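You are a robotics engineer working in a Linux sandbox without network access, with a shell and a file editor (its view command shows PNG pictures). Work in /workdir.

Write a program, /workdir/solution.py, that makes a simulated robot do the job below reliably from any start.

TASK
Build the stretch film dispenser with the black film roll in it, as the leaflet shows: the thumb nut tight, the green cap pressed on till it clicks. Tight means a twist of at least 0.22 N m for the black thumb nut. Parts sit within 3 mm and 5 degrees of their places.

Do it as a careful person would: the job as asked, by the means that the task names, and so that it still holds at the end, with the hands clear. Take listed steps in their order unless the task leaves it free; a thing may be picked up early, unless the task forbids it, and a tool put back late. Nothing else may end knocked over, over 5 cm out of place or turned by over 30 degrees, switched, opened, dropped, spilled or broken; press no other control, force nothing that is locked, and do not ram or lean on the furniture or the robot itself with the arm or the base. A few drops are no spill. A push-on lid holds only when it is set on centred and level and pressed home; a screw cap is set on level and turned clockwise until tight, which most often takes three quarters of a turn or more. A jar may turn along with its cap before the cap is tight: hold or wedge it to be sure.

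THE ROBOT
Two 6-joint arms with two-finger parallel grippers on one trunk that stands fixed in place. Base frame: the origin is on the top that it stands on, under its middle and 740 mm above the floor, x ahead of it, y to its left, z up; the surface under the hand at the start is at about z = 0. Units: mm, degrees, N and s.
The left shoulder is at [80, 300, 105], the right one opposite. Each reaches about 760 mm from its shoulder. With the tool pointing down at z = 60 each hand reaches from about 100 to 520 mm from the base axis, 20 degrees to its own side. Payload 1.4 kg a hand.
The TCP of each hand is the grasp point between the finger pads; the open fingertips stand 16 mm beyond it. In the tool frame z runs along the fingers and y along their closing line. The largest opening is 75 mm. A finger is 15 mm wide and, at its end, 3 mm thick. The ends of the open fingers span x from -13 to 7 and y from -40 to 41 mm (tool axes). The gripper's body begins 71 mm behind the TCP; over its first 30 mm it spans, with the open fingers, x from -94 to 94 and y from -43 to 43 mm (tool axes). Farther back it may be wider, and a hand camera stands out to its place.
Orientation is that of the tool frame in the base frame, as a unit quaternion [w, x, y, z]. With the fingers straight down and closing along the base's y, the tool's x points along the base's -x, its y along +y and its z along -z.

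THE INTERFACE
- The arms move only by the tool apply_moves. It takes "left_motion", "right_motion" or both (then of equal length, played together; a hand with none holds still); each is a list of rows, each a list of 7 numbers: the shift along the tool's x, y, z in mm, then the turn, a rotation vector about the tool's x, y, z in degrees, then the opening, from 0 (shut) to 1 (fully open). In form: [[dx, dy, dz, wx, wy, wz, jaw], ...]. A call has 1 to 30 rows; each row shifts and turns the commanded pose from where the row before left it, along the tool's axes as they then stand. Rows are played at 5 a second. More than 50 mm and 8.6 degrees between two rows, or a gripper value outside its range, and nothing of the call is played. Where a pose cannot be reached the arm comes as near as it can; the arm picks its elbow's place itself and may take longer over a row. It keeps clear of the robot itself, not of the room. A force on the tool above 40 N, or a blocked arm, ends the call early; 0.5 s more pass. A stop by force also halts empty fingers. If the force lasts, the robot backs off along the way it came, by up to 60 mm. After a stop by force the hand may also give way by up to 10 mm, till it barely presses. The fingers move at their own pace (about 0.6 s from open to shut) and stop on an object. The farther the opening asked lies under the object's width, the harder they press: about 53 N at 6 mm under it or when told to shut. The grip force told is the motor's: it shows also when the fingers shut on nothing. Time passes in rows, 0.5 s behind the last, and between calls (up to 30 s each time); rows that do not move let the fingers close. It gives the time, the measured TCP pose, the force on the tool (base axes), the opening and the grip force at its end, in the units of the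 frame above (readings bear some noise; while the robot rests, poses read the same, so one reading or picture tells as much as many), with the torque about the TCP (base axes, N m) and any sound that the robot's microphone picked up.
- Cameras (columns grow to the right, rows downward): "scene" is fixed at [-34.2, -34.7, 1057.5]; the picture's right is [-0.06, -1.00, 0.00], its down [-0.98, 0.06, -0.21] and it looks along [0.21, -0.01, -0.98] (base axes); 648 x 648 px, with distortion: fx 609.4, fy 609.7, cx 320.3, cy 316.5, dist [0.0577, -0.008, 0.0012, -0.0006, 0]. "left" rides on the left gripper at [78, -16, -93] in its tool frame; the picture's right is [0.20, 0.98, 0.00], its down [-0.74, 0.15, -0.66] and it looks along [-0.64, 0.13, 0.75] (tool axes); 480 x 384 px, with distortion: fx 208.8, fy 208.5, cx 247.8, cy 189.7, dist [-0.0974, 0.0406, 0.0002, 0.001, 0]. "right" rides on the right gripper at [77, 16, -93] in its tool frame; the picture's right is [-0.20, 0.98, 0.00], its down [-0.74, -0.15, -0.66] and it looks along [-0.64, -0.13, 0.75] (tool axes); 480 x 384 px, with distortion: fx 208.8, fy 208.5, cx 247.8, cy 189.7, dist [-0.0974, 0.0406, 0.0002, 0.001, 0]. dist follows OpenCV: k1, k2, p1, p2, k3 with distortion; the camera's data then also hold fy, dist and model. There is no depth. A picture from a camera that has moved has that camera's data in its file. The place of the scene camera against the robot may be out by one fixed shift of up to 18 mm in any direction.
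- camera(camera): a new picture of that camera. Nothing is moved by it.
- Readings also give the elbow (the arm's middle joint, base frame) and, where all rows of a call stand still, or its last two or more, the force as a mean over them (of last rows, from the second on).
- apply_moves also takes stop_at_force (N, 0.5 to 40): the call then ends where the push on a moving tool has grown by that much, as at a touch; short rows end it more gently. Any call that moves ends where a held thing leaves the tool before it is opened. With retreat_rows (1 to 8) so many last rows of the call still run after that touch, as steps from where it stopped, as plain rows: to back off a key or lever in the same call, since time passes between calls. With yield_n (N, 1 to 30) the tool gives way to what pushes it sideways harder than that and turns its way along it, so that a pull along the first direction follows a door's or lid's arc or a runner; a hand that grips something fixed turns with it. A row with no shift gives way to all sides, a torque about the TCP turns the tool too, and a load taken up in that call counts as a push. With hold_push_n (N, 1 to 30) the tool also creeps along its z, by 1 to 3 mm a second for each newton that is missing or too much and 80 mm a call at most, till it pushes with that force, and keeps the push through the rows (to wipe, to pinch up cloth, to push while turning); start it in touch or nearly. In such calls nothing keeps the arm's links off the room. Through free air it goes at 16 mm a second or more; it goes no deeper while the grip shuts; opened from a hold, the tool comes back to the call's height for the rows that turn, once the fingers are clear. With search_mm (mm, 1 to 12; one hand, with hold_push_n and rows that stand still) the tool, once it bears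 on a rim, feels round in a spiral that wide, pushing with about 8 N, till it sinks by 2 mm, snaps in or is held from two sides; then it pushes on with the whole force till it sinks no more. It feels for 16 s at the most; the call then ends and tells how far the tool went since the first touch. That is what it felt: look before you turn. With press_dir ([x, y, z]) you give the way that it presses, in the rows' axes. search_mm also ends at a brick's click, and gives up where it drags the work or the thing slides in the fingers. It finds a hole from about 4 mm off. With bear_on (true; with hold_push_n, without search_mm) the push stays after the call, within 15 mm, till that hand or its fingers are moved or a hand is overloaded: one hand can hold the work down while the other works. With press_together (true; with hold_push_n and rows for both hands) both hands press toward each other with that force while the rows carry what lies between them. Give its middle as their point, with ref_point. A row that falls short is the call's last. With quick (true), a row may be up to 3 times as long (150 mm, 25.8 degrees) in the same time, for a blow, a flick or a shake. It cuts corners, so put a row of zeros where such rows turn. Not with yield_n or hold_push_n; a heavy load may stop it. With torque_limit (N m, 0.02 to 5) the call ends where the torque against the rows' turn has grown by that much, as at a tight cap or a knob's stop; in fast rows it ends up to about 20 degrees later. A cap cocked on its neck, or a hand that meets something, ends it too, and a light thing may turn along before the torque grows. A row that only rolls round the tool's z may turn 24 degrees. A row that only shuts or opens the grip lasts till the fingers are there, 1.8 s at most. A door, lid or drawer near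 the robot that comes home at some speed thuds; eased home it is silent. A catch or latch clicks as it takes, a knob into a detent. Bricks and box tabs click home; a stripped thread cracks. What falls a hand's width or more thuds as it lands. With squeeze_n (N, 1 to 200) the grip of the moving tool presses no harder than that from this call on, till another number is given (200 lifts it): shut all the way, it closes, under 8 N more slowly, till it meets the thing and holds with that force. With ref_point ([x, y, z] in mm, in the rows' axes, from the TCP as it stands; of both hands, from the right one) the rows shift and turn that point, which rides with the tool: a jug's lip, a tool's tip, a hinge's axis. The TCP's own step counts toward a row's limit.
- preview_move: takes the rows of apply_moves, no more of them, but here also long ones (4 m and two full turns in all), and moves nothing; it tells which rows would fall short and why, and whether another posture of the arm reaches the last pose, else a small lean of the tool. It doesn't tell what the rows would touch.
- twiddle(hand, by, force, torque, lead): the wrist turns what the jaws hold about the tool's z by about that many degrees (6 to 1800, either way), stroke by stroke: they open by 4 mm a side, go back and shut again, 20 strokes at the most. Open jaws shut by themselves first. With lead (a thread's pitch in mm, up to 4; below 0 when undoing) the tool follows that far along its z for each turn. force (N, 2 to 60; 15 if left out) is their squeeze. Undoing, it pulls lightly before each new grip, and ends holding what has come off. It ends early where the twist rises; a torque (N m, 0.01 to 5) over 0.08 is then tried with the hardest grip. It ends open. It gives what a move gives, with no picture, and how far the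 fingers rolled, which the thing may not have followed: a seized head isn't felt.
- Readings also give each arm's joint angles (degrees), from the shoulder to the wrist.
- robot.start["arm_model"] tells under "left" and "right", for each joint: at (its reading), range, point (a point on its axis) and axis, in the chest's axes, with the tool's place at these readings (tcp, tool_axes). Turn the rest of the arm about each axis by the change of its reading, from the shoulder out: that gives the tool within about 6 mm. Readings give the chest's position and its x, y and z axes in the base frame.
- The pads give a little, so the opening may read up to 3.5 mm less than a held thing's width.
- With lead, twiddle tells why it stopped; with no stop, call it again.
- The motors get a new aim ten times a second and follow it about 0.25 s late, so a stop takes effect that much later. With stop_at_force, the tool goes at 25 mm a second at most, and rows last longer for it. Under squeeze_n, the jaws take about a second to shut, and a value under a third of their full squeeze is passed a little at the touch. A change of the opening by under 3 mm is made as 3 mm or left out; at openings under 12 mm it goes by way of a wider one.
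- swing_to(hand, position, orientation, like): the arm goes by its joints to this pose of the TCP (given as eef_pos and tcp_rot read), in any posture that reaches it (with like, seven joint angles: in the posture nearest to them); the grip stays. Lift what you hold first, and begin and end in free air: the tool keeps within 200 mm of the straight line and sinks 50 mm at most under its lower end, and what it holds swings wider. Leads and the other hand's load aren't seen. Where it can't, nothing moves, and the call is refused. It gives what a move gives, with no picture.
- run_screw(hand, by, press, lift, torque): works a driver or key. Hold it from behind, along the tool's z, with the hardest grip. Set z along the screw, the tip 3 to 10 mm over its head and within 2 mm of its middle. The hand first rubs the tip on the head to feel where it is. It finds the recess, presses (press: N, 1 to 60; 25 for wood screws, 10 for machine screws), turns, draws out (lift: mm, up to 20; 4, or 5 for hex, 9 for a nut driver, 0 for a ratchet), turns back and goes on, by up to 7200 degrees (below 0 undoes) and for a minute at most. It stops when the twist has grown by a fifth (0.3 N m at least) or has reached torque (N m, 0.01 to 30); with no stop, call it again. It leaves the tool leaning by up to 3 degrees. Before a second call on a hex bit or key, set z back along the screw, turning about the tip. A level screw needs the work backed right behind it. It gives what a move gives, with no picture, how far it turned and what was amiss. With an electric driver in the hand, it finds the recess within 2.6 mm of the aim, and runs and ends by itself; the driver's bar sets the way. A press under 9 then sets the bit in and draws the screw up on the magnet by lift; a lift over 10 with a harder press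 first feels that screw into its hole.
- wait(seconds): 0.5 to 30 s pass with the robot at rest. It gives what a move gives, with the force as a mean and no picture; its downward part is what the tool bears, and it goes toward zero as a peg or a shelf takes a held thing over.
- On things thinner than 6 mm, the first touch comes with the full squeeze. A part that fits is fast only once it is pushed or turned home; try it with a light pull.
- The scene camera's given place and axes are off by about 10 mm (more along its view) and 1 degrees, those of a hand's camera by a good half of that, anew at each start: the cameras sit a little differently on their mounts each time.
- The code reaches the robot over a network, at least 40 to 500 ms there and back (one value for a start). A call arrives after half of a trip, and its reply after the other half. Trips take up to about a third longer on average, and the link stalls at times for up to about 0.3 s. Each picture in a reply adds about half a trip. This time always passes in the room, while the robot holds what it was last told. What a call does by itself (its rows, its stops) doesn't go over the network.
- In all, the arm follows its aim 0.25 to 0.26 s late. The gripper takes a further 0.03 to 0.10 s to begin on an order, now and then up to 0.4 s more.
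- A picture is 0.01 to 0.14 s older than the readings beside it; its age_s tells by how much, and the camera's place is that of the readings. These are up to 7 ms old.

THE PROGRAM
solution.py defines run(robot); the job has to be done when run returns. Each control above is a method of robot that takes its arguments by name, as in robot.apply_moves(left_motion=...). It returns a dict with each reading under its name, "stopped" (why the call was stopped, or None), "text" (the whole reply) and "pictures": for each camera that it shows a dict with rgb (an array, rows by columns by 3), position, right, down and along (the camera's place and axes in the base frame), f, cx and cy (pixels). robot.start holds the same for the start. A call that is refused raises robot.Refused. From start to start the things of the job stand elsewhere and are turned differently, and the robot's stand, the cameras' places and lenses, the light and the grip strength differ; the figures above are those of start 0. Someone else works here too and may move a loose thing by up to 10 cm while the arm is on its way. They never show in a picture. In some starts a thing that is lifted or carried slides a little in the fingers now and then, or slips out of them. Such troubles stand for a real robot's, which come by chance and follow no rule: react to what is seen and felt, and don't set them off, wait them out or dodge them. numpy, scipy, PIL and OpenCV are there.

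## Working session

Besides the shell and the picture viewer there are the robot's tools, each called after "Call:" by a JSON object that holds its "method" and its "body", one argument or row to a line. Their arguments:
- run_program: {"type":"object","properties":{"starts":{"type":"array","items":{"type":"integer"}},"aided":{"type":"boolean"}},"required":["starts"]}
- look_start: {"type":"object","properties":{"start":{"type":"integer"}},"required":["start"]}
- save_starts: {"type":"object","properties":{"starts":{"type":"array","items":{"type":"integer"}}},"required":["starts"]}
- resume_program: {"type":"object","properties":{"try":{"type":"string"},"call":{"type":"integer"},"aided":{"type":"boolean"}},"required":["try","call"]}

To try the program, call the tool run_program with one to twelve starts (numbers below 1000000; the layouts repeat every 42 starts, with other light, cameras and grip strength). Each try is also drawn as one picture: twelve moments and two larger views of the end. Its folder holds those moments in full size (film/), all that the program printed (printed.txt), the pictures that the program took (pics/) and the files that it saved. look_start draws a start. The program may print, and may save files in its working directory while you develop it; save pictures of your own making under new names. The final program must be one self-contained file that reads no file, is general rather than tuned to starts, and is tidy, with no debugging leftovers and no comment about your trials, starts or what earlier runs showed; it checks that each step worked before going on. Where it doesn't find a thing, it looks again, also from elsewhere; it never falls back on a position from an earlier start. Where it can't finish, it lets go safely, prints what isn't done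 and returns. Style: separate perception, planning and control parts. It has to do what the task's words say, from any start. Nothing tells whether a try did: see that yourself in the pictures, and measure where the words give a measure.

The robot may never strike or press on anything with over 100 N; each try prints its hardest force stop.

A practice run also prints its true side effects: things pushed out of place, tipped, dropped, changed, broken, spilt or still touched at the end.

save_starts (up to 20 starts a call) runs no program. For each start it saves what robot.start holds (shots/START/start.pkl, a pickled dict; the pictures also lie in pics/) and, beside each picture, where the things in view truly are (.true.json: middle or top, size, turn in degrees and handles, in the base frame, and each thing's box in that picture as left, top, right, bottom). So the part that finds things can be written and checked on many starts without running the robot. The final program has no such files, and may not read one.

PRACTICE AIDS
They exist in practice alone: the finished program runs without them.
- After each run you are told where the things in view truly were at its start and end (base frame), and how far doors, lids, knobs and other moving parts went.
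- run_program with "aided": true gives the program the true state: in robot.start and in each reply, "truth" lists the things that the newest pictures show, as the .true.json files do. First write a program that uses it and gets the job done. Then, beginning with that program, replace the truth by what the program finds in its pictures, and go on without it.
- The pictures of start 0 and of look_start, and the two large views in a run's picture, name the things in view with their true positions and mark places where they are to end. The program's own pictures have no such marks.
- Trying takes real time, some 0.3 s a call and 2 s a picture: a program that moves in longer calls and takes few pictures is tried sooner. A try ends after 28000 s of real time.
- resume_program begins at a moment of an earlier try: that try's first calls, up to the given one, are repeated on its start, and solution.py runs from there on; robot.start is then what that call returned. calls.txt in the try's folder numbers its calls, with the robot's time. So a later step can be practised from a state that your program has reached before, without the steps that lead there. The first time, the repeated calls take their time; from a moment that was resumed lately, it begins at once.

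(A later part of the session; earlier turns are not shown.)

```bash
cd /workdir; cat src/s5* src/s6*
```

```text
from s4_search import *  # BUILD: drop

# ======================================================================================
# Planning: hand poses and routes that keep clear of everything
# ======================================================================================

FULL_GAP = 75
PAD = np.array([1.5, 0.0, 11.0])
FINGERTIP = np.array([(6.5, 0.0, 16.0), (-5.5, 0.0, 16.0)])
CRUISE = SPINDLE_TOP + 28

# A way to take a part: the tool's pose, its opening, and the part's pose in the tool's frame.
Grasp = namedtuple("Grasp", "cost side frame gap held")
# A way to put a part on: its heading on the base, and the height of its foot when it is let go.
Mounting = namedtuple("Mounting", "cost yaw release")


def other_side(side):
    return SIDES[1 - SIDES.index(side)]


def pinching(point, heading, tilt, at=PAD):
    """The tool's pose that has a point of the tool at a point of the room."""
    rotation = leaning(heading, tilt)
    return pose(point - rotation @ at, rotation)


def grip_tilt(held):
    """How far the hand has to lean for a held part to be upright."""
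    return np.degrees(np.arctan2(-held[0, 2], -held[2, 2]))


def release_gap(part):
    return min(FULL_GAP, round(part.width + 14))


class Space:
    """What a hand has to keep clear of: things, clutter and spheres."""

    def __init__(self, things, clutter, spheres):
        self.things = [(thing.body, inverse(thing.frame), thing.middle,
                        np.linalg.norm(carry(thing.frame, thing.body.hull) - thing.middle, axis=1).max())
                       for thing in things]
        self.clutter = cKDTree(clutter) if len(clutter) else None
        self.spheres = spheres

    def clearance(self, spheres, reach=40.0):
        """The least distance of some spheres from anything, as far as it is under reach."""
        centres, radii = spheres[:, :3], spheres[:, 3]
        least = min(reach, sphere_gap(spheres, self.spheres))
        for body, local, middle, size in self.things:
            near = np.linalg.norm(centres - middle, axis=1) < radii + size + reach
            if near.any():
                least = min(least, (body.distance(carry(local, centres[near])) - radii[near]).min())
        if self.clutter:
            distances = self.clutter.query(centres, distance_upper_bound=reach + radii.max())[0]
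            least = min(least, (distances - radii).min() - 5)
        return least


def sphere_gap(some, others):
    return (cdist(some[:, :3], others[:, :3]) - some[:, 3:] - others[:, 3]).min()


class Planner:
    """Chooses poses by their risk, which is about 1 for a just sufficient margin and 7 for a touch."""

    TOUCH, DETOUR = 7.0, 2.0

    def __init__(self, chains, bench, allowed):
        """allowed(side, pose) tells whether the robot would let a hand come down to a pose."""
        self.chains, self.bench, self.allowed = chains, bench, allowed
        self.stand = np.concatenate([MAST, *map(foot_beads, chains.values())])

    def arm_beads(self, side, frame, gap):
        links = link_beads(self.chains[side], self.chains[side].solve(frame))
        return np.concatenate([*links, *(carried_beads(frame, spheres) for spheres in hand_beads(side, gap))])

    def space(self, part=None, target=None, arms=()):
        """All that is on the bench but for one part, which may be given at a new pose."""
        things, clutter = self.bench.fixtures() + self.bench.others(part), self.bench.clutter
        if target:
            things, clutter = things + [target], clutter[target.aside(clutter) > 9]
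        return Space(things, clutter, np.concatenate([self.stand, *arms]))

    def risk(self, side, frame, gap, space):
        chain = self.chains[side]
        joints = chain.solve(frame)
        room = chain.room(joints)
        if room < 2:
            return np.inf
        fingers, hand = (carried_beads(frame, spheres) for spheres in hand_beads(side, gap))
        upper, fore = link_beads(chain, joints)
        around = min(space.clearance(hand), sphere_gap(hand, upper), (hand[:, 2] - hand[:, 3]).min() + 2)
        margins = room / 3, space.clearance(fingers + (0, 0, 4, 0)) / 4, around / 9, space.clearance(fore) / 12
        return np.exp(2 - 2 * np.maximum(margins, -2)).sum()

    def worst(self, side, frames, gap, space):
        worst = 0.0
        for frame in frames:
            worst = max(worst, self.risk(side, frame, gap, space))
            if worst == np.inf:
                break
        return worst

    def above(self, side, frame, rise):
        return self.chains[side].eased(raised(frame, rise))

    def column(self, side, frame, height):
        """Poses straight up from one to a height, leaned as the wrist needs it."""
        rise = max(height - frame[2, 3], 0)
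        return [self.above(side, frame, step) for step in np.linspace(0, rise, int(rise / 35) + 2)[1:]]

    def crossing(self, side, start, goal):
        """Poses from one high pose to another, by even turns of the joints and never below both."""
        chain, lowest = self.chains[side], min(start[2, 3], goal[2, 3])
        first, last = chain.solve(start), chain.solve(goal)
        frames = [chain.forward(joints)[0] for joints in np.linspace(first, last, int(abs(last - first).max() / 14) + 2)]
        return [self.above(side, frame, max(lowest - frame[2, 3], 0)) for frame in frames[1:-1]] + [goal]

    def station(self, side, swing, radius, heading, height=250.0):
        """A high pose to look from. Its angles count toward the other arm."""
        chain, sign = self.chains[side], 1 if side == "right" else -1
        position = chain.foot + radius * turn(sign * swing * UP)[:, 0] + height * UP
        return chain.eased(pose(position, leaning(sign * (swing + heading), 0)), 6)

    def holds(self, part, thing):
        """The tool's poses that could take a part, each with the part's pose the way up that it will have."""
        floor = carry(thing.frame, thing.body.hull)[:, 2].min() + 2
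        for way in (thing, thing.flipped()) if part.reversible else (thing,):
            if not 15 < way.lean < 165:
                headings = bearing(way.frame[:, 0]) + np.array((0, 180)) if part.oblong else range(0, 360, 15)
            else:
                headings = bearing(way.axis) + np.array((0, 180))
            tilts = part.tilt + np.array((0, 7, 14, -7, -14, -26, -40)) if way.lean <= 15 else range(-30, 45, 6)
            for heading, tilt in product(headings, tilts):
                frame = pinching(carry(way.frame, part.hold * UP), heading, tilt)
                if angle_between(frame[:3, 2], -way.axis) < 80 or not part.reversible:
                    yield raised(frame, max(0, floor - carry(frame, FINGERTIP)[:, 2].min())), way

    def grasps(self, part, thing, sides):
        """All ways to take a part, the cheapest first."""
        space, options = self.space(part, thing), []
        for (frame, way), side in product(self.holds(part, thing), sides):
            chain, held = self.chains[side], inverse(frame) @ way.frame
            effort = (0.02 * abs(grip_tilt(held) - part.tilt) + 0.002 * abs(chain.solve(frame)[5])
                      + 0.003 * max(np.linalg.norm(frame[:2, 3] - chain.foot[:2]) - 400, 0))
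            for spare, extra in ((18, 0), (10, 0.3)):
                gap = min(FULL_GAP, round(part.width + spare))
                risk = self.risk(side, frame, gap, space)
                if risk < np.inf:
                    options.append(Grasp(effort + extra + risk, side, frame, gap, held))
                if not 0.5 < risk < np.inf:
                    break
        return sorted(options, key=lambda option: option.cost)

    def cheapest(self, options, space, onward):
        """The best of some grasps, counting the way up from each and the cost of what follows it."""
        best, known = Grasp(np.inf, *[None] * 4), {}
        for option in options:
            if option.cost >= best.cost:
                break
            key = option.side, *np.round(option.held[:3, 2], 1)
            if key not in known:
                known[key] = onward(option)
            if option.cost + known[key] < best.cost:
                way_up = [self.above(option.side, option.frame, 15)] + self.column(option.side, option.frame, CRUISE)
                cost = option.cost + known[key] + 0.5 * self.worst(option.side, way_up, option.gap, space)
                if cost < best.cost and self.allowed(option.side, option.frame):
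                    best = option._replace(cost=cost)
        return best

    def direct_grasp(self, part, thing, options):
        space = self.space(part)
        return self.cheapest(options, self.space(part, thing),
                             lambda grasp: self.mounting(grasp.side, part, grasp.held, space, thorough=False).cost)

    def fetching(self, part, thing, sides=SIDES):
        """The best grasp of a part, and None if it can go on from there, else spots where it is to be set down first."""
        options = self.grasps(part, thing, sides)
        direct = self.direct_grasp(part, thing, options)
        if direct.cost < self.DETOUR + 0.5:
            return direct, None
        space, spots = self.space(part), self.free_spots(part)
        detour = self.cheapest(options, self.space(part, thing),
                               lambda grasp: self.setting_down(grasp.side, part, grasp.held, spots, space)[0])
        return (direct, None) if direct.cost <= detour.cost + self.DETOUR else (detour, spots)

    def following(self, grasp, part, planned, thing):
        """The tool's pose for a grasp that was planned on a slightly different pose of the part."""
        spin = wrapped(bearing(thing.frame[:, 0]) - bearing(planned.frame[:, 0]), 180) if part.oblong else 0
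        return turned_about(shifted(grasp.frame, thing.middle - planned.middle), thing.middle, spin * UP)

    def drag(self, thing):
        """The shift that draws a part out from under those that may lean on it."""
        away = [unit((thing.middle - other.middle) * (1, 1, 0)) for other in self.bench.loose.values()
                if thing.aside(carry(other.frame, other.body.hull)).min() < 2 and other.body.height < 40]
        return 15 * unit(sum(away, np.zeros(3)))

    def free_spots(self, part, count=3):
        """A few roomy places on the mat from which a part can be taken and put on, each with the cost of that."""
        space, spots = self.space(part), []
        places = [np.array((x, y, 0.0)) for x in range(130, 500, 20) for y in range(-300, 301, 20)]
        merits = [space.clearance(np.array([(*place[:2], 5, part.width / 2)]), 60)
                  - 0.15 * max(np.linalg.norm(place - chain.foot) for chain in self.chains.values())
                  - 0.5 * max(200 - np.linalg.norm(place), 0) for place in places]
        for place in (places[number] for number in np.argsort(merits)[::-1]):
            if len(spots) < count and all(np.linalg.norm(place - other) > 70 for _, other in spots):
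                thing = Placed(part.body, pose(place))
                spots.append((self.direct_grasp(part, thing, self.grasps(part, thing, SIDES)).cost, place))
        return spots

    def setting_down(self, side, part, held, spots, space, checked=False):
        """The cost and the tool's pose for setting a held part on one of some spots, as nearly upright as can be."""
        best, gap, tilt = (np.inf, None), release_gap(part), grip_tilt(held)
        leans = (0,) if part.oblong else (0, -12, 12, -24, 24) if part.body.height < part.width else (0, -8, 8)
        if abs(tilt) > 80:
            leans += tuple(-np.sign(tilt) * np.arange(36, 109, 12))
        for lean, (onward, place), swing in product(leans, spots, range(-90, 91, 30)):
            frame = pose(rotation=leaning(self.chains[side].radial(place) + swing, tilt + lean))
            part_hull = carry(frame @ held, part.body.hull)
            lowest = min(part_hull[:, 2].min(), carry(frame, FINGERTIP)[:, 2].min())
            frame = shifted(frame, place - (*part_hull[:, :2].mean(0), lowest - 1))
            cost = onward + 0.03 * abs(lean) + 0.002 * abs(swing)
            if cost < best[0]:
                cost += self.worst(side, [frame, *self.column(side, frame, CRUISE)], gap, space)
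                if cost < best[0] and (not checked or self.allowed(side, frame)):
                    best = cost, frame
        return best

    def over_seat(self, part, held, yaw, height):
        """The tool's pose that holds a part upright over its seat, with its foot at a height."""
        yaw -= 0 if part.oblong else bearing(held[1])
        return self.bench.base @ twist([*part.seat[:2], height, 0, 0, yaw]) @ inverse(held)

    def mounting(self, side, part, held, space, thorough=True):
        """The best heading for putting a held part on, and how far down the hand can bring it."""
        best, gap, seat = Mounting(np.inf, None, None), release_gap(part), part.seat[2]
        for yaw in (90, -90) if part.oblong else range(0, 360, 10 if thorough else 15):
            release = seat + part.drop
            heights = [CRUISE - 6, *np.linspace(part.entries[0], release, int((part.entries[0] - release) / 30) + 2)]
            frames = [self.over_seat(part, held, yaw, height) for height in heights]
            cost = self.worst(side, frames, gap, space) + 0.004 * abs(self.chains[side].solve(frames[1])[5])
            while thorough and cost < best.cost and release > seat:
                lower = max(release - 4, seat)
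                if self.risk(side, self.over_seat(part, held, yaw, lower), gap, space) > cost + 1 + (lower - seat) / 40:
                    break
                release = lower
            best = min(best, Mounting(cost + 0.004 * thorough * (release - seat), yaw, release), key=lambda way: way.cost)
        return best

    def lookout(self, side, point, busy, gap, part):
        """A pose from which a free hand sees a point across the busy hand, which goes through some poses; or None."""
        space = self.space(part, arms=[self.arm_beads(other_side(side), frame, gap) + (0, 0, 0, 12) for frame in busy])
        facing = unit(sum((frame[:3, 0] for frame in busy), UP) * (1, 1, 0))
        options = []
        for swing, back, height in product(range(-60, 61, 15), (130, 160, 190, 230), (240, 270)):
            heading = self.chains[side].radial(point) + swing
            along = turn(heading * UP)[:, 0]
            frame = pose((*(point - back * along)[:2], height), leaning(heading, 42))
            cost = 3 * (along @ facing - 0.35) ** 2 + 0.003 * (back + height + abs(swing))
            options.append((cost + self.risk(side, frame, FULL_GAP, space), frame))
        cost, frame = min(options, key=lambda option: option[0])
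        return frame if cost < self.TOUCH else None

    def stroke(self, side, part, point, gap):
        """The tilt and the headings, clockwise, of the longest safe turn of the hand about a point; with its cost."""
        space, best = self.space(part), (np.inf, None, None)
        for tilt in (28, 35):
            headings = self.chains[side].radial(point) + np.arange(66, -67, -6)
            risks = np.array([self.risk(side, pinching(point, heading, tilt), gap, space) for heading in headings])
            runs, count = ndimage.label(risks < 2)
            for run in range(1, count + 1):
                chosen = runs == run
                best = min(best, (risks[chosen].mean() - 0.2 * chosen.sum(), tilt, headings[chosen]), key=lambda b: b[0])
        return best

    def pressing(self, side, part, point):
        """The best pose for pressing on a point from above with shut fingers; with its cost."""
        space, options = self.space(part), []
        for swing, tilt in product(range(-60, 61, 15), (20, 26)):
            frame = pinching(point, self.chains[side].radial(point) + swing, tilt, FINGERTIP.mean(0))
            cost = self.worst(side, [frame, raised(frame, 20)], 0, space) + 0.01 * abs(swing) + 0.05 * (tilt - 20)
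            options.append((cost, frame))
        return min(options, key=lambda option: option[0])
from s5_planning import *  # BUILD: drop

# ======================================================================================
# Control: moving the hands to true poses
# ======================================================================================


class Setback(Exception):
    """A step did not go as planned."""


class Rig:
    """The robot, its latest readings and its calibration. All goals are true poses of a tool.

    Rows act on the commanded pose, which the soft arm trails. Rows that start from the measured pose therefore
    take up that lag; while the hand bears on something they have to start from the last goal instead.
    """

    ROWS_PER_CALL = 30
    ASTRAY, HELD_UP = 30.0, 22.0

    def __init__(self, robot):
        self.robot = robot
        self.chains = {side: Chain(robot.start, side) for side in SIDES}
        self.calibration = Calibration(self.chains)
        self.opening = {side: FULL_GAP for side in SIDES}
        self.lag = {side: np.zeros(3) for side in SIDES}
        self.stance, self.sounds = {}, []
        self.take(robot.start)

    def take(self, reply):
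        self.stance = {side: Stance(pose(reply[side + "_eef_pos"],
                                         Rotation.from_quat(np.roll(reply[side + "_tcp_rot"], -1)).as_matrix()),
                                    np.array(reply[side + "_joint angles"])[Chain.JOINTS],
                                    reply[side + "_finger_gap"]) for side in SIDES}
        self.sounds += [line for line in reply.get("text", "").splitlines() if line.startswith("heard")]

    def heard(self, sound):
        return any(sound in line for line in self.sounds)

    def tool(self, side):
        return self.calibration.tool(side, self.stance)

    def gap(self, side):
        return self.stance[side].gap

    def picture(self, name):
        return View(name, self.robot.camera(camera=name)["pictures"][name], self.stance)

    def rows(self, side, goals, stride, start, swing=7.0):
        rows, last = [], self.stance[side].frame if start is None else self.calibration.reading(side, start)
        for goal in (self.calibration.reading(side, goal) for goal in goals):
            step = untwist(inverse(last) @ goal)
            count = int(np.ceil(max(np.linalg.norm(step[:3]) / stride, np.linalg.norm(step[3:]) / swing, 0.01)))
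            frames = [between(last, goal, k / count) for k in range(count + 1)]
            rows += [untwist(inverse(a) @ b) for a, b in zip(frames, frames[1:])]
            last = goal
        return rows

    def allows(self, side, goals):
        """Whether the robot would go through some poses without meeting itself or an end of a joint."""
        frames = [self.stance[side].frame] + [self.calibration.reading(side, goal) for goal in goals]
        motion = [[*map(float, untwist(inverse(a) @ b)), 1.0] for a, b in zip(frames, frames[1:])]
        try:
            return "fall short" not in self.robot.preview_move(**{side + "_motion": motion})["text"]
        except self.robot.Refused:
            return False

    def play(self, side, rows, **options):
        """Plays rows of shifts and turns, and tells why they were stopped, if they were."""
        for first in range(0, len(rows), self.ROWS_PER_CALL):
            motion = [[*map(float, row), self.opening[side] / FULL_GAP] for row in rows[first:first + self.ROWS_PER_CALL]]
            try:
                reply = self.robot.apply_moves(**{side + "_motion": motion}, **options)
            except self.robot.Refused as refusal:
                return str(refusal)
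            self.take(reply)
            if reply["stopped"]:
                return reply["stopped"]
        return None

    def move(self, side, *goals, stride=30.0, start=None, **options):
        """Moves through some poses, keeping count of how much more the hand lags than it last did in free air."""
        lead = 0 if start is None else self.tool(side)[:3, 3] - start[:3, 3]
        stop = self.play(side, self.rows(side, goals, stride, start), **options)
        self.lag[side] = np.zeros(3) if stop else self.lag[side] + lead + (goals[-1] - self.tool(side))[:3, 3]
        return stop

    def push(self, side, *goals, stride=5.0, start=None):
        """A move that may end against something."""
        stop = self.move(side, *goals, stride=stride, start=start)
        if stop:
            raise Setback(stop)

    def go(self, side, *goals, stride=30.0):
        """A move through free air."""
        self.push(side, *goals, stride=stride)
        if self.miss(side, goals[-1]) > self.ASTRAY:
            self.relax(side, goals[-1])
            raise Setback(f"the {side} hand did not get where it was sent")
        if self.miss(side, goals[-1]) > 5:
            self.push(side, goals[-1], stride=stride)
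        if self.miss(side, goals[-1]) <= 5:
            self.lag[side] = np.zeros(3)

    def relax(self, side, goal):
        """Gives up a goal that the hand has not reached, so that it pushes no longer."""
        self.push(side, self.tool(side), stride=10, start=goal)

    def miss(self, side, goal):
        return np.linalg.norm(self.tool(side)[:3, 3] - goal[:3, 3])

    def settle(self, side, goal, point=PAD, tolerance=0.8, tries=4):
        """Corrects the tool's pose till a point of it is where the goal puts it."""
        for _ in range(tries):
            tool = self.tool(side)
            error = carry(goal, point) - carry(tool, point)
            askew = np.linalg.norm(untwist(inverse(tool) @ goal)[3:])
            if np.hypot(*error[:2]) < tolerance and abs(error[2]) < 1.2 and askew < 1.5:
                break
            self.push(side, goal, stride=10)
            if np.linalg.norm(self.lag[side]) > self.HELD_UP:
                self.push(side, shifted(self.tool(side), -self.lag[side]), stride=10)
                raise Setback(f"something holds the {side} hand up")

    def set_gap(self, side, gap):
        if gap != self.opening[side]:
            self.opening[side] = gap
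            self.play(side, np.zeros((3, 6)))
```

```bash
cd /workdir; cat src/s7*
```

```text
from s6_control import *  # BUILD: drop

# ======================================================================================
# The job
# ======================================================================================

# A part in a hand, with its pose in the tool's frame.
Load = namedtuple("Load", "part side held")


class Handler:
    """Skills that join perception, planning and control: to look, to travel, to take and to set down."""

    STATIONS = (35, 250, -90), (60, 320, -90), (45, 270, 0), (25, 260, 65)
    SPARE_STATIONS = (-10, 300, -30), (75, 330, -40), (65, 220, 50), (10, 330, 20)
    PARK = -20, 230, 80

    def __init__(self, robot):
        self.rig = Rig(robot)
        self.bench = Bench(self.rig.calibration)
        self.planner = Planner(self.rig.chains, self.bench, self.allowed)
        self.load = None
        self.surveys = 0
        for side in SIDES:
            view = View(side, robot.start["pictures"][side], self.rig.stance)
            self.rig.calibration.adopt(self.rig.calibration.fit(view, fingers=True).search())

    def look(self, name, shade=1.2):
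        view = self.rig.picture(name)
        view.mat, view.shade = self.bench.mats.get(name), shade
        return view

    def carried(self):
        return Placed(self.load.part.body, self.rig.tool(self.load.side) @ self.load.held)

    def loaded(self, side):
        return self.load is not None and self.load.side == side

    def check_grip(self):
        if abs(self.rig.gap(self.load.side) - self.load.part.width + 1.5) > 4.5:
            raise Setback(f"the {self.load.part.name} is not in the fingers")

    def ceiling(self, side):
        """The height of the tool from which it, and what it holds, clears the rods."""
        if not self.loaded(side):
            return CRUISE + 20
        return CRUISE + np.linalg.norm(self.load.held[:3, 3]) + 5

    def rise(self, side):
        if self.rig.tool(side)[2, 3] < self.ceiling(side) - 8:
            self.rig.go(side, *self.planner.column(side, self.rig.tool(side), self.ceiling(side)), stride=20)

    def descent(self, side, goal):
        return self.planner.column(side, goal, self.ceiling(side))[::-1] + [goal]

    def allowed(self, side, goal):
        """Whether the robot would let a hand come down to a pose. That can't be told while the other one is out."""
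        if not self.parked(other_side(side)):
            return True
        ascent = self.planner.column(side, self.rig.tool(side), self.ceiling(side))[-1:]
        top, *descent = self.descent(side, raised(goal, -2))
        return self.rig.allows(side, ascent + self.planner.crossing(side, ascent[0], top) + descent)

    def travel(self, side, goal):
        """Goes up, across, and down to a pose."""
        self.rise(side)
        top, *descent = self.descent(side, goal)
        self.rig.go(side, *self.planner.crossing(side, self.rig.tool(side), top))
        if self.rig.miss(side, goal) > 5:
            self.rig.go(side, *descent, stride=20)

    def parked(self, side):
        return self.rig.miss(side, self.planner.station(side, *self.PARK)) < 15

    def park(self, side):
        if not self.parked(side):
            self.travel(side, self.planner.station(side, *self.PARK))

    def park_both(self):
        for side in SIDES:
            self.rise(side)
        for side in sorted(SIDES, key=lambda side: abs(self.rig.tool(side)[1, 3]), reverse=True):
            self.park(side)

    def survey(self):
        """Looks over the bench with all cameras, each time from other places. Finds the fixtures; gives the pictures."""
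        stations = (self.STATIONS, self.SPARE_STATIONS + self.STATIONS[::2])[self.surveys % 2]
        self.surveys += 1
        self.park_both()
        views = []
        for side in SIDES:
            self.rig.set_gap(side, FULL_GAP)
            for station in (*stations, self.PARK):
                self.travel(side, self.planner.station(side, *station))
                views.append(self.look(side, shade=0))
        views.append(self.look("scene", shade=0))
        if not self.bench.mats:
            self.bench.learn_mat(views)
        if not self.bench.find_fixtures(views):
            raise Setback("the dispenser base is not to be seen")
        return views

    def examine(self, side, part, doubt):
        """Looks closely at a loose part, and tells how far it is from where it was thought to be."""
        guess = self.bench.loose[part]
        thing = self.bench.examine(self.look(side), part, guess, doubt)
        if thing is None:
            raise Setback(f"the {part.name} is not where it was")
        return np.linalg.norm(thing.middle - guess.middle) + 0.3 * angle_between(thing.axis, guess.axis)

    def plan_fetch(self, part, sides):
        if part not in self.bench.loose:
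            raise Setback(f"the {part.name} is not to be seen")
        grasp, spots = self.planner.fetching(part, self.bench.loose[part], sides)
        if grasp.cost > 2 * Planner.TOUCH:
            raise Setback(f"no way to take the {part.name}")
        return grasp, spots

    def reach_for(self, part):
        """Brings open fingers around a part, looking on the way. Gives the grasp and the spots of its plan."""
        rig, bench, hovering = self.rig, self.bench, None
        for _ in range(6):
            if hovering is None:
                self.park_both()
            grasp, spots = self.plan_fetch(part, [hovering] if hovering else SIDES)
            side, planned = grasp.side, bench.loose[part]
            hover = self.planner.above(side, grasp.frame, max(part.body.height - part.hold, 15) + 50)
            if hovering and angle_between(hover[:3, 0], rig.tool(side)[:3, 0]) < 20 and rig.miss(side, hover) < 25:
                rig.go(side, hover)
            else:
                rig.set_gap(side, FULL_GAP)
                self.travel(side, hover)
            moved = self.examine(side, part, 10)
            first, hovering = hovering is None, side if moved < 20 else None
            if first or moved > 8:
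                continue
            rig.set_gap(side, grasp.gap)
            goal = shifted(grasp.frame, bench.loose[part].middle - planned.middle)
            near = self.planner.above(side, goal, 20)
            rig.settle(side, shifted(hover, goal[:3, 3] - grasp.frame[:3, 3]), tolerance=2)
            rig.go(side, near, stride=12)
            if self.examine(side, part, 3) > 6:
                rig.go(side, hover, stride=12)
                continue
            goal = self.planner.following(grasp, part, planned, bench.loose[part])
            rig.settle(side, self.planner.above(side, goal, 14), tolerance=1.5)
            rig.go(side, goal, stride=6)
            rig.settle(side, goal, tries=3)
            return grasp, spots
        raise Setback(f"the {part.name} does not stay in its place")

    def take(self, part):
        """Takes a part up. Gives the spots where it has to be set down for another grasp, if it has to."""
        grasp, spots = self.reach_for(part)
        side, thing = grasp.side, self.bench.loose.pop(part)
        self.rig.set_gap(side, 0)
        self.load = Load(part, side, grasp.held)
        self.check_grip()
        clear = shifted(self.rig.tool(side), self.planner.drag(thing))
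        self.rig.go(side, raised(clear, 1), self.planner.above(side, clear, 25), stride=6)
        self.check_grip()
        self.rise(side)
        return spots

    def release(self):
        part, side, _ = self.load
        self.load = None
        self.rig.set_gap(side, release_gap(part))
        self.rise(side)

    def set_down(self, spots):
        """Stands the held part on one of some spots."""
        part, side, held = self.load
        _, goal = self.planner.setting_down(side, part, held, spots, self.planner.space(part), checked=True)
        if goal is None:
            raise Setback(f"no place to set the {part.name} down")
        self.travel(side, self.planner.above(side, goal, 20))
        self.rig.settle(side, self.planner.above(side, goal, 20), tolerance=2)
        self.rig.push(side, raised(goal, -3))
        self.rig.relax(side, raised(goal, -3))
        place = self.carried().middle
        self.release()
        self.bench.loose[part] = Placed(part.body, pose((*place[:2], self.bench.ground(place))))


class Builder(Handler):
    """The steps of the leaflet."""

    ATTEMPTS = 6
    PROBES = (0, 0), (0, 0), (2, 0), (-2, 0), (0, 1.8), (0, -1.8), (4, 0), (-4, 0)
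    TWIST = 0.45

    def __init__(self, robot):
        super().__init__(robot)
        self.eyes, self.tried = [], set()

    def post_observer(self, side, part, busy):
        """Sends the other hand to watch a hand that will go through some poses at a part's seat."""
        other = other_side(side)
        lookout = self.planner.lookout(other, carry(self.bench.base, part.seat), busy, release_gap(part), part)
        self.eyes = [side, "scene" if lookout is None else other]
        if lookout is not None:
            self.rig.set_gap(other, FULL_GAP)
            self.travel(other, lookout)

    def follow_base(self, name):
        """Finds the base again with one camera, and tells how far it has moved."""
        before = self.bench.base
        if not self.bench.follow_base(self.look(name), [self.carried()] if self.load else []):
            raise Setback("the dispenser base is not where it was")
        return np.abs(carry(self.bench.base, BASE.hull) - carry(before, BASE.hull)).max()

    def bring_over(self):
        """Carries the held part to above its seat, with the other hand watching. Gives the way to put it on."""
        part, side, held = self.load
        for _ in range(3):
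            way = self.planner.mounting(side, part, held, self.planner.space(part))
            if way.cost > 2 * Planner.TOUCH:
                raise Setback(f"no way to put the {part.name} on")
            busy = [self.planner.over_seat(part, held, way.yaw, height)
                    for height in (CRUISE - 6, part.entries[0], way.release)]
            self.park(other_side(side))
            self.travel(side, busy[0])
            self.post_observer(side, part, busy)
            if self.follow_base(self.eyes[1]) < 15:
                return way
        raise Setback("the dispenser base does not stay in its place")

    def gauge(self, slide):
        """Measures how the part lies in the hand, against the base."""
        self.check_grip()
        part, side, _ = self.load
        views = [self.look(name) for name in self.eyes]
        for doubts in ((slide, slide, slide), (6, 6, 10)):
            guess = self.carried().doubted(doubts, np.array((1, 1, part.angular)) * doubts[2])
            thing = self.bench.measure(views, part, guess)
            if thing:
                self.load = Load(part, side, inverse(self.rig.tool(side)) @ thing.frame)
                return
        raise Setback(f"the {part.name} is not to be seen in the hand")

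    def aim(self, yaw, height):
        return self.planner.over_seat(self.load.part, self.load.held, yaw, height)

    def foot(self):
        return self.carried().position[2]

    def align(self, yaw, height, probe):
        """Holds the part over its seat, but for a probe's shift ahead of the hand and aside. Gives the tool's pose."""
        side = self.load.side
        shift = turn((bearing(self.rig.tool(side)[:, 1]) - 90) * UP) @ (*probe, 0)
        for _ in range(4):
            self.gauge(1.5)
            goal = shifted(self.aim(yaw, height), shift)
            miss = self.rig.miss(side, goal)
            self.rig.settle(side, goal, self.load.held[:3, 3], tolerance=0.5, tries=7)
            if miss < 2.5:
                break
        return goal

    def thread(self, yaw, entry):
        """Gets the held part's hole over what ends at a height."""
        part, side, _ = self.load
        for probe in self.PROBES:
            aim = hover = self.align(yaw, entry + 6, probe)
            for depth in (15, 22):
                self.rig.push(side, raised(hover, -depth), stride=3, start=aim)
                aim = raised(hover, -depth)
                if self.foot() < entry - 2.5:
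                    self.rig.relax(side, aim)
                    return
            self.rig.push(side, raised(hover, 2), start=aim)
        raise Setback(f"the {part.name} does not go on")

    def lower(self, yaw, height):
        """Lowers the held part in steps, to a height or till it stops."""
        side = self.load.side
        while self.foot() > height + 1:
            before = self.foot()
            goal = self.aim(yaw, max(before - 22, height - 2))
            self.rig.push(side, goal)
            if self.foot() > before - 3 or before - 22 < height:
                self.rig.relax(side, goal)
                break

    def put_on(self):
        part, side, _ = self.load
        self.tried.add(part)
        way = self.bring_over()
        self.gauge(3)
        self.rig.go(side, self.aim(way.yaw, part.entries[0] + 13), stride=10)
        self.rig.sounds.clear()
        for entry in part.entries:
            self.lower(way.yaw, entry + 14)
            self.thread(way.yaw, entry)
        self.lower(way.yaw, way.release)
        self.release()

    def seated(self, part, views):
        """Looks for a part on its seat, and notes it as mounted if it is there."""
        known = self.bench.mounted.pop(part, twist([*part.seat, 0, 0, 90]))
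        guess = Placed(part.body, self.bench.base @ known).doubted((0.6, 0.6, 3), (0.7, 0.7, 8 * (part.body is NUT)))
        thing = self.bench.measure(views, part, guess)
        if thing and thing.support > Bench.CLEAR:
            frame = inverse(self.bench.base) @ thing.frame
            if frame[2, 3] < part.seat[2] + 3.5:
                self.bench.mounted[part] = twist([*part.seat[:2], frame[2, 3], 0, 0, bearing(frame[:, 0])])
        return part in self.bench.mounted

    def check_seat(self, part, *cameras):
        self.rig.calibration.loosen(BASE, (1.5, 1.5, 0.7))
        if not self.seated(part, [self.look(name) for name in cameras]):
            raise Setback(f"the {part.name} is not on its seat")

    def mount(self, part):
        if part in self.bench.mounted:
            return
        for _ in range(4):
            spots = self.take(part)
            if spots is None:
                break
            self.set_down(spots)
        else:
            raise Setback(f"no grasp of the {part.name} leads to its seat")
        self.put_on()
        self.check_seat(part, *self.eyes)

    def grip_point(self, part):
        return carry(self.bench.base @ self.bench.mounted[part], part.hold * UP)

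    def tighten(self, part):
        """Turns the nut stroke by stroke, till it is home and withstands the twist two times running."""
        rig, gap, stops = self.rig, release_gap(part) + 4, 0
        strokes = {side: self.planner.stroke(side, part, self.grip_point(part), gap) for side in SIDES}
        side = min(SIDES, key=lambda side: strokes[side][0])
        _, tilt, headings = strokes[side]
        if tilt is None:
            raise Setback(f"no room to turn the {part.name}")
        self.park(other_side(side))
        rig.set_gap(side, gap)
        self.travel(side, raised(pinching(self.grip_point(part), headings[0], tilt), 25))
        self.check_seat(part, side)
        rig.settle(side, raised(pinching(self.grip_point(part), headings[0], tilt), 20), tolerance=1.5)
        for _ in range(int(3600 / (headings[0] - headings[-1]))):
            rig.settle(side, pinching(self.grip_point(part), headings[0], tilt))
            rig.set_gap(side, 0)
            if abs(rig.gap(side) - part.width + 1.5) > 4.5:
                raise Setback(f"the {part.name} is not in the fingers")
            start = rig.tool(side)
            point = carry(start, PAD)
            arc = [raised(turned_about(start, point, (heading - headings[0]) * UP), -1.5) for heading in headings]
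            stop = rig.move(side, *arc, start=start, torque_limit=self.TWIST)
            stops = stops + 1 if stop and "torque" in stop else 0
            rig.set_gap(side, gap)
            reached = int(np.abs(wrapped(headings + 90 - bearing(rig.tool(side)[:, 1]))).argmin())
            rig.go(side, *[pinching(self.grip_point(part), heading, tilt) for heading in headings[reached::-1]])
            self.check_seat(part, side)
            if stops >= 2 and self.bench.mounted[part][2, 3] < NUT_HOME + 3:
                self.rise(side)
                return
        raise Setback(f"the {part.name} does not get tight")

    def press(self, part):
        """Presses the cap with shut fingertips till it clicks."""
        if self.rig.heard("snap"):
            return
        rig, top = self.rig, carry(self.bench.base @ self.bench.mounted[part], part.body.height * UP)
        side = min(SIDES, key=lambda side: self.planner.pressing(side, part, top)[0])
        self.park(other_side(side))
        rig.set_gap(side, 0)
        self.travel(side, raised(self.planner.pressing(side, part, top)[1], 20))
        self.check_seat(part, side)
        top = carry(self.bench.base @ self.bench.mounted[part], part.body.height * UP)
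        touch = self.planner.pressing(side, part, top)[1]
        aim = raised(touch, 6)
        rig.settle(side, aim, FINGERTIP.mean(0), tries=6)
        for depth in range(6, 73, 6):
            rig.push(side, raised(touch, -depth), stride=1, start=aim)
            aim = raised(touch, -depth)
            if rig.heard("snap") or rig.tool(side)[2, 3] < touch[2, 3] - 8:
                break
        rig.push(side, raised(touch, 20), stride=8, start=aim)
        self.rise(side)
        if not rig.heard("snap"):
            raise Setback(f"the {part.name} has not clicked")

    def free_hands(self):
        """Sets down what is held, opens the fingers and parks both hands."""
        if self.load:
            try:
                self.check_grip()
                self.rise(self.load.side)
                self.park(other_side(self.load.side))
                self.set_down(self.planner.free_spots(self.load.part))
            except Setback:
                self.load = None
        for side in SIDES:
            self.rig.set_gap(side, max(self.rig.opening[side], min(FULL_GAP, round(self.rig.gap(side) + 14))))
        for _ in range(3):
            with suppress(Setback):
                self.park_both()
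                break

    def view_seat(self, side, part):
        lookout = self.planner.lookout(side, carry(self.bench.base, part.seat), [], 0, part)
        if lookout is not None:
            self.travel(side, lookout)
        view = self.look(side)
        self.park(side)
        return view

    def recover(self, part):
        """Frees the hands and finds out anew where everything is."""
        self.free_hands()
        views = self.survey()
        if part in self.tried:
            self.seated(part, [self.view_seat(side, part) for side in SIDES])
        self.bench.find_parts(views)

    def attempt(self, part):
        """Does a part's step of the leaflet, recovering from setbacks, and tells whether that worked."""
        finish = {NUT: self.tighten, CAP: self.press}.get(part.body)
        for number in range(self.ATTEMPTS):
            try:
                if number or not self.surveys:
                    self.recover(part)
                self.mount(part)
                if finish:
                    finish(part)
                return True
            except Setback as setback:
                print(f"Setback: {setback}")
        return False


def run(robot):
    builder = Builder(robot)
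    for number, part in enumerate(PARTS):
        if not builder.attempt(part):
            print("Not done:", ", ".join(part.name for part in PARTS[number:]))
            break
    else:
        print("The dispenser is built.")
    builder.free_hands()
```

```bash
cd /workdir; cat hooks.py build.py dev.py c10.py d6.py sm lg ed.py
```

```text
# ---- development hooks (not part of the final program) ----
import pickle as _pk, time as _time, os as _os, traceback as _tb, functools as _ft
np.set_printoptions(suppress=True,linewidth=200,precision=1)
_S=dict(n=0,t=0,truth={},calls=0,log=None,job=None,tape=[])
def _log(*a): print('%4d %5.0f'%(_S['calls'],_S['t']),*a,file=_S['log'],flush=True)
def _short(p): return dict(zip([q.name for q in PARTS],'cork yellow roll red roller bar collar nut cap'.split())).get(p.name,p.name)
def _pack_view(v): return dict(name=v.name,stance={k:tuple(s) for k,s in v.stance.items()},png=cv2.imencode('.png',v.rgb.astype(np.uint8),[cv2.IMWRITE_PNG_COMPRESSION,1])[1],focal=v.focal,centre=v.centre,dist=v.distortion,told=v.told,mat=v.mat,shade=v.shade,truth=getattr(v,'truth',None))
def _pack(x):
    if isinstance(x,View): return ('view',_pack_view(x))
    if isinstance(x,Placed): return ('placed',x.body.name,x.frame,x.doubt,x.support)
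    if isinstance(x,Part): return ('part',x.name)
    if isinstance(x,list): return ('list',[_pack(y) for y in x])
    return ('raw',x)
def _state(b):
    c=b.calibration; return dict(values=c.values.copy(),cov=c.covariance.copy(),fix={k.name:v for k,v in c.fixtures.items()},mats=b.mats,loose={p.name:_pack(t) for p,t in b.loose.items()},mounted={p.name:f for p,f in b.mounted.items()},clutter=b.clutter)
def _snap(cls,name,say):
    old=getattr(cls,name)
    def new(self,*a,**k):
        n=_S['n']; _S['n']+=1; t0=_time.process_time()
        _pk.dump(dict(call=name,state=_state(self),args=[_pack(x) for x in a]),open(f'd/{n:03d}_{name}.pkl','wb'))
        b0=self.base if BASE in self.calibration.fixtures else None; r=old(self,*a,**k); _log(f'  #{n} {name}',say(self,r,b0,*a),'%.1fs'%(_time.process_time()-t0)); return r
    setattr(cls,name,new)
def _tr(part):
    t=_S['truth'].get(part.name); b=_S['truth'].get(BASE.name)
    return '' if not t or not b else f"truth {np.array(t['centre'][:2])-b['centre'][:2]} z{t['foot_top_z'][0]} tilt{t['tilt']} byaw{b['yaw']} b{b['centre'][:2]}"
def _rel(b,r):
    f=inverse(b.base)@r.frame; return f'in base {f[:3,3]} axis {np.degrees(f[:2,2])}'+(' yaw %.1f'%bearing(f[:,0]) if r.body is BAR else '')
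_snap(Bench,'examine',lambda b,r,b0,v,p,g,*a:f'{_short(p)} '+('NONE' if r is None else f'moved {r.middle-g.middle} lean {r.lean:.0f} sup {r.support:.2f} rel {r.middle[:2]-b.base[:2,3]} ')+_tr(p))
_snap(Bench,'measure',lambda b,r,b0,v,p,g,*a:f'{_short(p)} '+('NONE' if r is None else f'moved {r.position-g.position} {_rel(b,r)} sup {r.support:.2f} ')+_tr(p))
_snap(Bench,'follow_base',lambda b,r,b0,v,*a:f'{v.name} {r} {untwist(inverse(b0)@b.base)[[0,1,5]]}')
_snap(Bench,'find_fixtures',lambda b,r,b0,*a:f'{r} {b.base[:2,3]} {bearing(b.base[:,0]):.0f}')
_snap(Bench,'find_parts',lambda b,r,b0,*a:' '.join(f'{_short(p)}{t.middle[:2].round()}{100*t.support:.0f}' for p,t in b.loose.items()))
def _trace(cls,name,say=lambda s,r,*a:''):
    old=getattr(cls,name)
    def new(self,*a,**k):
        t0=_time.process_time()
        try: r=old(self,*a,**k)
        except Setback as e: _log(name,'SETBACK',e); raise
        _log(name,say(self,r,*a),'%.0fs'%(_time.process_time()-t0)); return r
    setattr(cls,name,new)
_trace(Handler,'plan_fetch',lambda s,r,p,*a:f'{_short(p)} {r[0].side} cost {r[0].cost:.1f} tilt {np.degrees(np.arctan2(-r[0].held[0,2],-r[0].held[2,2])):.0f} head {bearing(r[0].frame[:,1])-90:.0f} gap {r[0].gap} '+('DETOUR' if r[1] else ''))
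_trace(Handler,'reach_for',lambda s,r,p:f'at {carry(s.rig.tool(r[0].side),PAD)-s.bench.loose[p].position}')
_trace(Handler,'take',lambda s,r,p:f'gap {s.rig.gap(s.load.side)}')
_trace(Handler,'set_down')
_trace(Builder,'bring_over',lambda s,r:f'{r} {s.eyes}')
_trace(Builder,'align',lambda s,r,*a:f'{a[2]} off {s.carried().position-carry(r,s.load.held[:3,3])}')
_trace(Builder,'thread',lambda s,r,*a:f'foot {s.foot():.1f}')
_trace(Builder,'lower',lambda s,r,*a:f'to {a[1]} {_rel(s.bench,s.carried())}')
for _n in ('tighten','press','recover'): _trace(Builder,_n)
_trace(Builder,'attempt',lambda s,r,p:f'=========== {_short(p)} {r}')
class _Robot:
    def __init__(s,robot): s.r=robot; s.start=robot.start; s.Refused=robot.Refused
    def __getattr__(s,name):
        def call(**k):
            r=getattr(s.r,name)(**k); _S['calls']+=1; _S['t']=r.get('t',_S['t'])
            tr=r.get('truth') or []
            for t in (tr.get('things',[]) if isinstance(tr,dict) else tr): _S['truth'][t['name']]=t
            if name=='preview_move':
                if 'short' in r['text']: _log('    veto',r['text'][:150])
            elif name!='camera':
                extra=[l for l in r['text'].split('\n') if not l.startswith(('left_','right_','left joints','right joints','chest','t:'))]
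                if extra: _log('    >>',[x for x in k if 'motion' in x],extra)
                for sd in SIDES:
                    if np.linalg.norm(r[sd+'_force'])>18: _log('    force',sd,r[sd+'_force'])
            return r
        return call
_pic=Rig.picture
def _picture(self,name):
    v=_pic(self,name); v.truth=dict(_S['truth']); return v
Rig.picture=_picture
_run=run
def run(robot):
    _os.makedirs('d',exist_ok=True); _S['log']=open('log.txt','w'); _pk.dump({k:v for k,v in robot.start.items() if k!='text'},open('start.pkl','wb')); t0=_time.time()
    try: _run(_Robot(robot))
    except BaseException: _log(_tb.format_exc()); raise
    print('real %.0f cpu %.0f robot %.0f'%(_time.time()-t0,_time.process_time(),_S['t']))
_settle=Rig.settle
def _settle2(self,side,*a,**k):
    _settle(self,side,*a,**k)
    if np.linalg.norm(self.lag[side])>13: _log('    lag',self.lag[side])
Rig.settle=_settle2
Builder.ATTEMPTS=3
import glob,sys,re
text='\n'.join(''.join(l for l in open(f) if '# BUILD: drop' not in l) for f in sorted(glob.glob('/workdir/src/s*.py')))
text=re.sub(r'\n{4,}','\n\n\n',text)
if len(sys.argv)>1: text+='\n\n'+open('/workdir/hooks.py').read()
open('/workdir/solution.py','w').write(text); compile(text,'s','exec'); print(text.count('\n'),'lines')
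# helpers for offline work
import sys,pickle,glob,json,time,os; sys.path.insert(0,'/workdir/src'); sys.path.insert(0,'/workdir')
for _m in sorted(glob.glob('/workdir/src/s*.py')): exec('from %s import *'%os.path.basename(_m)[:-3])
from mont import mont
np.set_printoptions(suppress=True,linewidth=200,precision=2)
KEY=dict(zip('cork yellow roll red roller bar collar nut cap'.split(),PARTS)); SHORT={p.name:k for k,p in KEY.items()}
def quat(q): return Rotation.from_quat([q[1],q[2],q[3],q[0]]).as_matrix()
def stance_of(r): return {s:Stance(pose(r[s+'_eef_pos'],quat(r[s+'_tcp_rot'])),np.array(r[s+'_joint angles'])[Chain.JOINTS],r[s+'_finger_gap']) for s in SIDES}
def load(fn):
    d=pickle.load(open(fn,'rb')); return View(d['cam'],d['pic'],{k:Stance(*v) for k,v in d['stance'].items()}),d
def draw(f,sc=2,gamma=.7,crop=None):
    v=f.view; im=cv2.resize((255*(v.rgb[:,:,::-1]/255)**gamma).astype(np.uint8),None,fx=sc,fy=sc,interpolation=cv2.INTER_CUBIC)
    e,px,n,own,_=f.scene(v).samples(f.result.values)
    if len(px):
        off,st=v.nearest_edges(px,n,e.tint,.8)
        for p,o,s in zip(px,off,st): cv2.circle(im,tuple(((p+.5)*sc-.5).round().astype(int)),1,(0,255,255) if abs(o)<.8 and s>.22 else (255,0,255),-1)
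    return im if crop is None else im[crop[1]*sc:crop[3]*sc,crop[0]*sc:crop[2]*sc]
NAMED={b.name:b for b in [BASE,BOARD]+[p.body for p in PARTS]}; PART={p.name:p for p in PARTS}
def unpack(x):
    k=x[0]
    if k=='view':
        d=x[1]; R=d['told']; v=View(d['name'],dict(rgb=cv2.imdecode(d['png'],1),f=d['focal'][0],fy=d['focal'][1],cx=d['centre'][0],cy=d['centre'][1],dist=d['dist'],right=R[:3,0],down=R[:3,1],along=R[:3,2],position=R[:3,3]),{k:Stance(*s) for k,s in d['stance'].items()}); v.mat=d['mat']; v.shade=d.get('shade',1.2); v.truth=d['truth']; return v
    if k=='placed': return Placed(NAMED[x[1]],*x[2:])
    if k=='part': return PART[x[1]]
    if k=='list': return [unpack(y) for y in x[1]]
    return x[1]
def snap(run,n):
    """bench, call name and arguments of a recorded perception call"""
    run=glob.glob(f'/workdir/runs/{run}*')[0] if not os.path.isdir(run) else run; d=pickle.load(open(glob.glob(f'{run}/d/{n:03d}_*')[0],'rb')); st=pickle.load(open(run+'/start.pkl','rb')); s=d['state']
    C=Calibration({k:Chain(st,k) for k in SIDES}); C.values,C.covariance,C.fixtures=s['values'],s['cov'],{NAMED[k]:v for k,v in s['fix'].items()}
    B=Bench(C); B.mats,B.loose,B.mounted,B.clutter=s['mats'],{PART[k]:unpack(v) for k,v in s['loose'].items()},{PART[k]:v for k,v in s['mounted'].items()},s['clutter']
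    return B,d['call'],[unpack(a) for a in d['args']]
def around(im,f,size=110,sc=2):
    v=f.view; c=v.project(carry(f.place(f.result.values)[0],(0,0,f.things[0].body.height/2))) if f.things else v.size/2; c=np.clip(c,size,v.size-size).astype(int); return im[(c[1]-size)*sc:(c[1]+size)*sc,(c[0]-size)*sc:(c[0]+size)*sc]
from dev import *
from multiprocessing import Pool
# errors of gauges and seat checks replayed with the present code: c10.py parts runs...
of=Bench.fitted; REC=[]
def fitted(s,*a,**k):
    S=of(s,*a,**k); REC.append((carry(inverse(s.base),S.thing.middle),S.thing.support,S.fit.result.count[0],(inverse(s.base)@S.thing.frame)[:3,2])); return S
Bench.fitted=fitted
def go(x):
    run,n=x; B,call,(views,part,g)=snap(run,n); T=views[-1].truth
    if part.name not in T or BASE.name not in T: return None
    t,b=T[part.name],T[BASE.name]; R=turn((b['yaw']+90)*UP); true=R.T@(np.array(t['centre'])-(*b['centre'][:2],0))
    kind='seat' if abs(np.abs(g.doubt[:3,0]).max()-.6)<.01 else 'held'
    if np.linalg.norm(true[:2]-part.seat[:2])>30: return None
    if kind=='seat' and len(views)==1 and n%4: return None
    REC.clear(); r=B.measure(views,part,g)
    return dict(run=run[5:],n=n,part=SHORT[part.name],kind=kind,err=None if r is None else carry(inverse(B.base),r.middle)-true,sup=0 if r is None else r.support,off=None if r is None else carry(inverse(B.base),r.position)-part.seat,views=[(m-true,s,c) for m,s,c,a in REC],tilt=t['tilt'],lean=0 if r is None else r.lean)
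def report(R,limit=2.6):
    for kind in ('held','seat'):
      for k in KEY:
        S=[r for r in R if r['part']==k and r['kind']==kind]
        if not S: continue
        ok=[r for r in S if r['err'] is not None]; E=np.array([r['err'] for r in ok]); O=np.array([r['views'][0][0] for r in ok if r['views'][0][1]>.42] or [np.zeros(3)]); h=np.hypot(*E[:,:2].T)
        print(f"{kind} {k:6s} n{len(S):3d} none{len(S)-len(ok)} mean{E.mean(0).round(1)} sd{E.std(0).round(1)} h95 {np.percentile(h,95):.1f} | own mean{O.mean(0).round(1)} sd{O.std(0).round(1)} | sup5 {np.percentile([r['sup'] for r in ok],5):.2f} leanerr {np.std([r['lean']-r['tilt'] for r in ok]):.1f}",' '.join(f"{r['run'][:3]}/{r['run'][9:]}#{r['n']}:{np.hypot(*r['err'][:2]):.1f}" for r in sorted(ok,key=lambda r:-np.hypot(*r['err'][:2]))[:4] if np.hypot(*r['err'][:2])>limit))
if __name__=='__main__':
    X=[]
    for r in [os.path.dirname(f) for p in sys.argv[2:] for f in sorted(glob.glob(f'runs/{p}*/log.txt'))]:
        for l in open(r+'/log.txt'):
            w=l.split()
            if len(w)>4 and w[3]=='measure' and (sys.argv[1]=='all' or w[4] in sys.argv[1].split(',')): X.append((r,int(w[2][1:])))
    R=list(filter(None,Pool(2).map(go,X,8))); pickle.dump(R,open('v/c10.pkl','wb')); report(R)
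from dev import *
run,n=sys.argv[1],int(sys.argv[2]); k=int(sys.argv[3]) if len(sys.argv)>3 else 0
B,call,(views,part,guess)=snap(run,n); v=views[k]
ch=Chart(B.calibration,[v],focus=guess.middle)
ims=[];names=[]
old=Scene.refine
f=B.calibration.fit(v,[guess],B.others(part),fixtures=[BASE],on_base=True)
def refine(s,values,*a):
    r=old(s,values,*a); f.result=r; t=f.found(); print('merit %.1f'%r.merit,r.met,r.count,t.position-guess.position,'lean %.1f'%t.lean,'in tool',(inverse(B.calibration.tool(views[0].name,v.stance))@t.frame)[:3,3])
    ims.append(cv2.resize(around(draw(f,8),f,40,8),(500,500),interpolation=cv2.INTER_AREA)); names.append('%.1f'%r.merit); return r
Scene.refine=refine
print('guess in tool',(inverse(B.calibration.tool(views[0].name,v.stance))@guess.frame)[:3,3])
f.scene(v).refine(f.mean,(0.01,)); f.refine(); f.search(tries=4)
mont(ims,names,3,1,'v/m.png')
#!/bin/bash
# sm batch : setbacks and odd events of each run
for d in $(ls -d runs/$1* | sort -V); do echo "== ${d#runs/} $(tail -1 $d/printed.txt)"; ./lg ${d#runs/} | grep -E "SETBACK|DETOUR|NONE|lag|force|Error|align \([^0]|align \(0, [^0]|left the tool|crack" | awk '{k=$1; if(k!=p||$0!~/SETBACK/)print; p=k}' | cut -c1-${2:-150}; done
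#!/bin/bash
# lg run [from] : shortened log
cut -c1-210 $(ls -d runs/$1* | sort -V | head -1)/log.txt | sed -e 's/byaw.*\] / /' -e 's/np.float64(\([0-9]*\.[0-9]\)[0-9]*)/\1/g' -e 's/  */ /g' -e 's/\[ /[/g' -e 's/ \]/]/g' | awk -v f=${2:-0} -v t=${3:-99999} '$1>=f && $1<=t || !($1+0>0)'
def ed(n,*pairs):
    import glob
    f=glob.glob(f'/workdir/src/s{n}_*.py')[0] if isinstance(n,int) else n; s=open(f).read()
    for a,b in zip(pairs[::2],pairs[1::2]):
        assert s.count(a)==1,(f,s.count(a),a); s=s.replace(a,b)
    open(f,'w').write(s)
```

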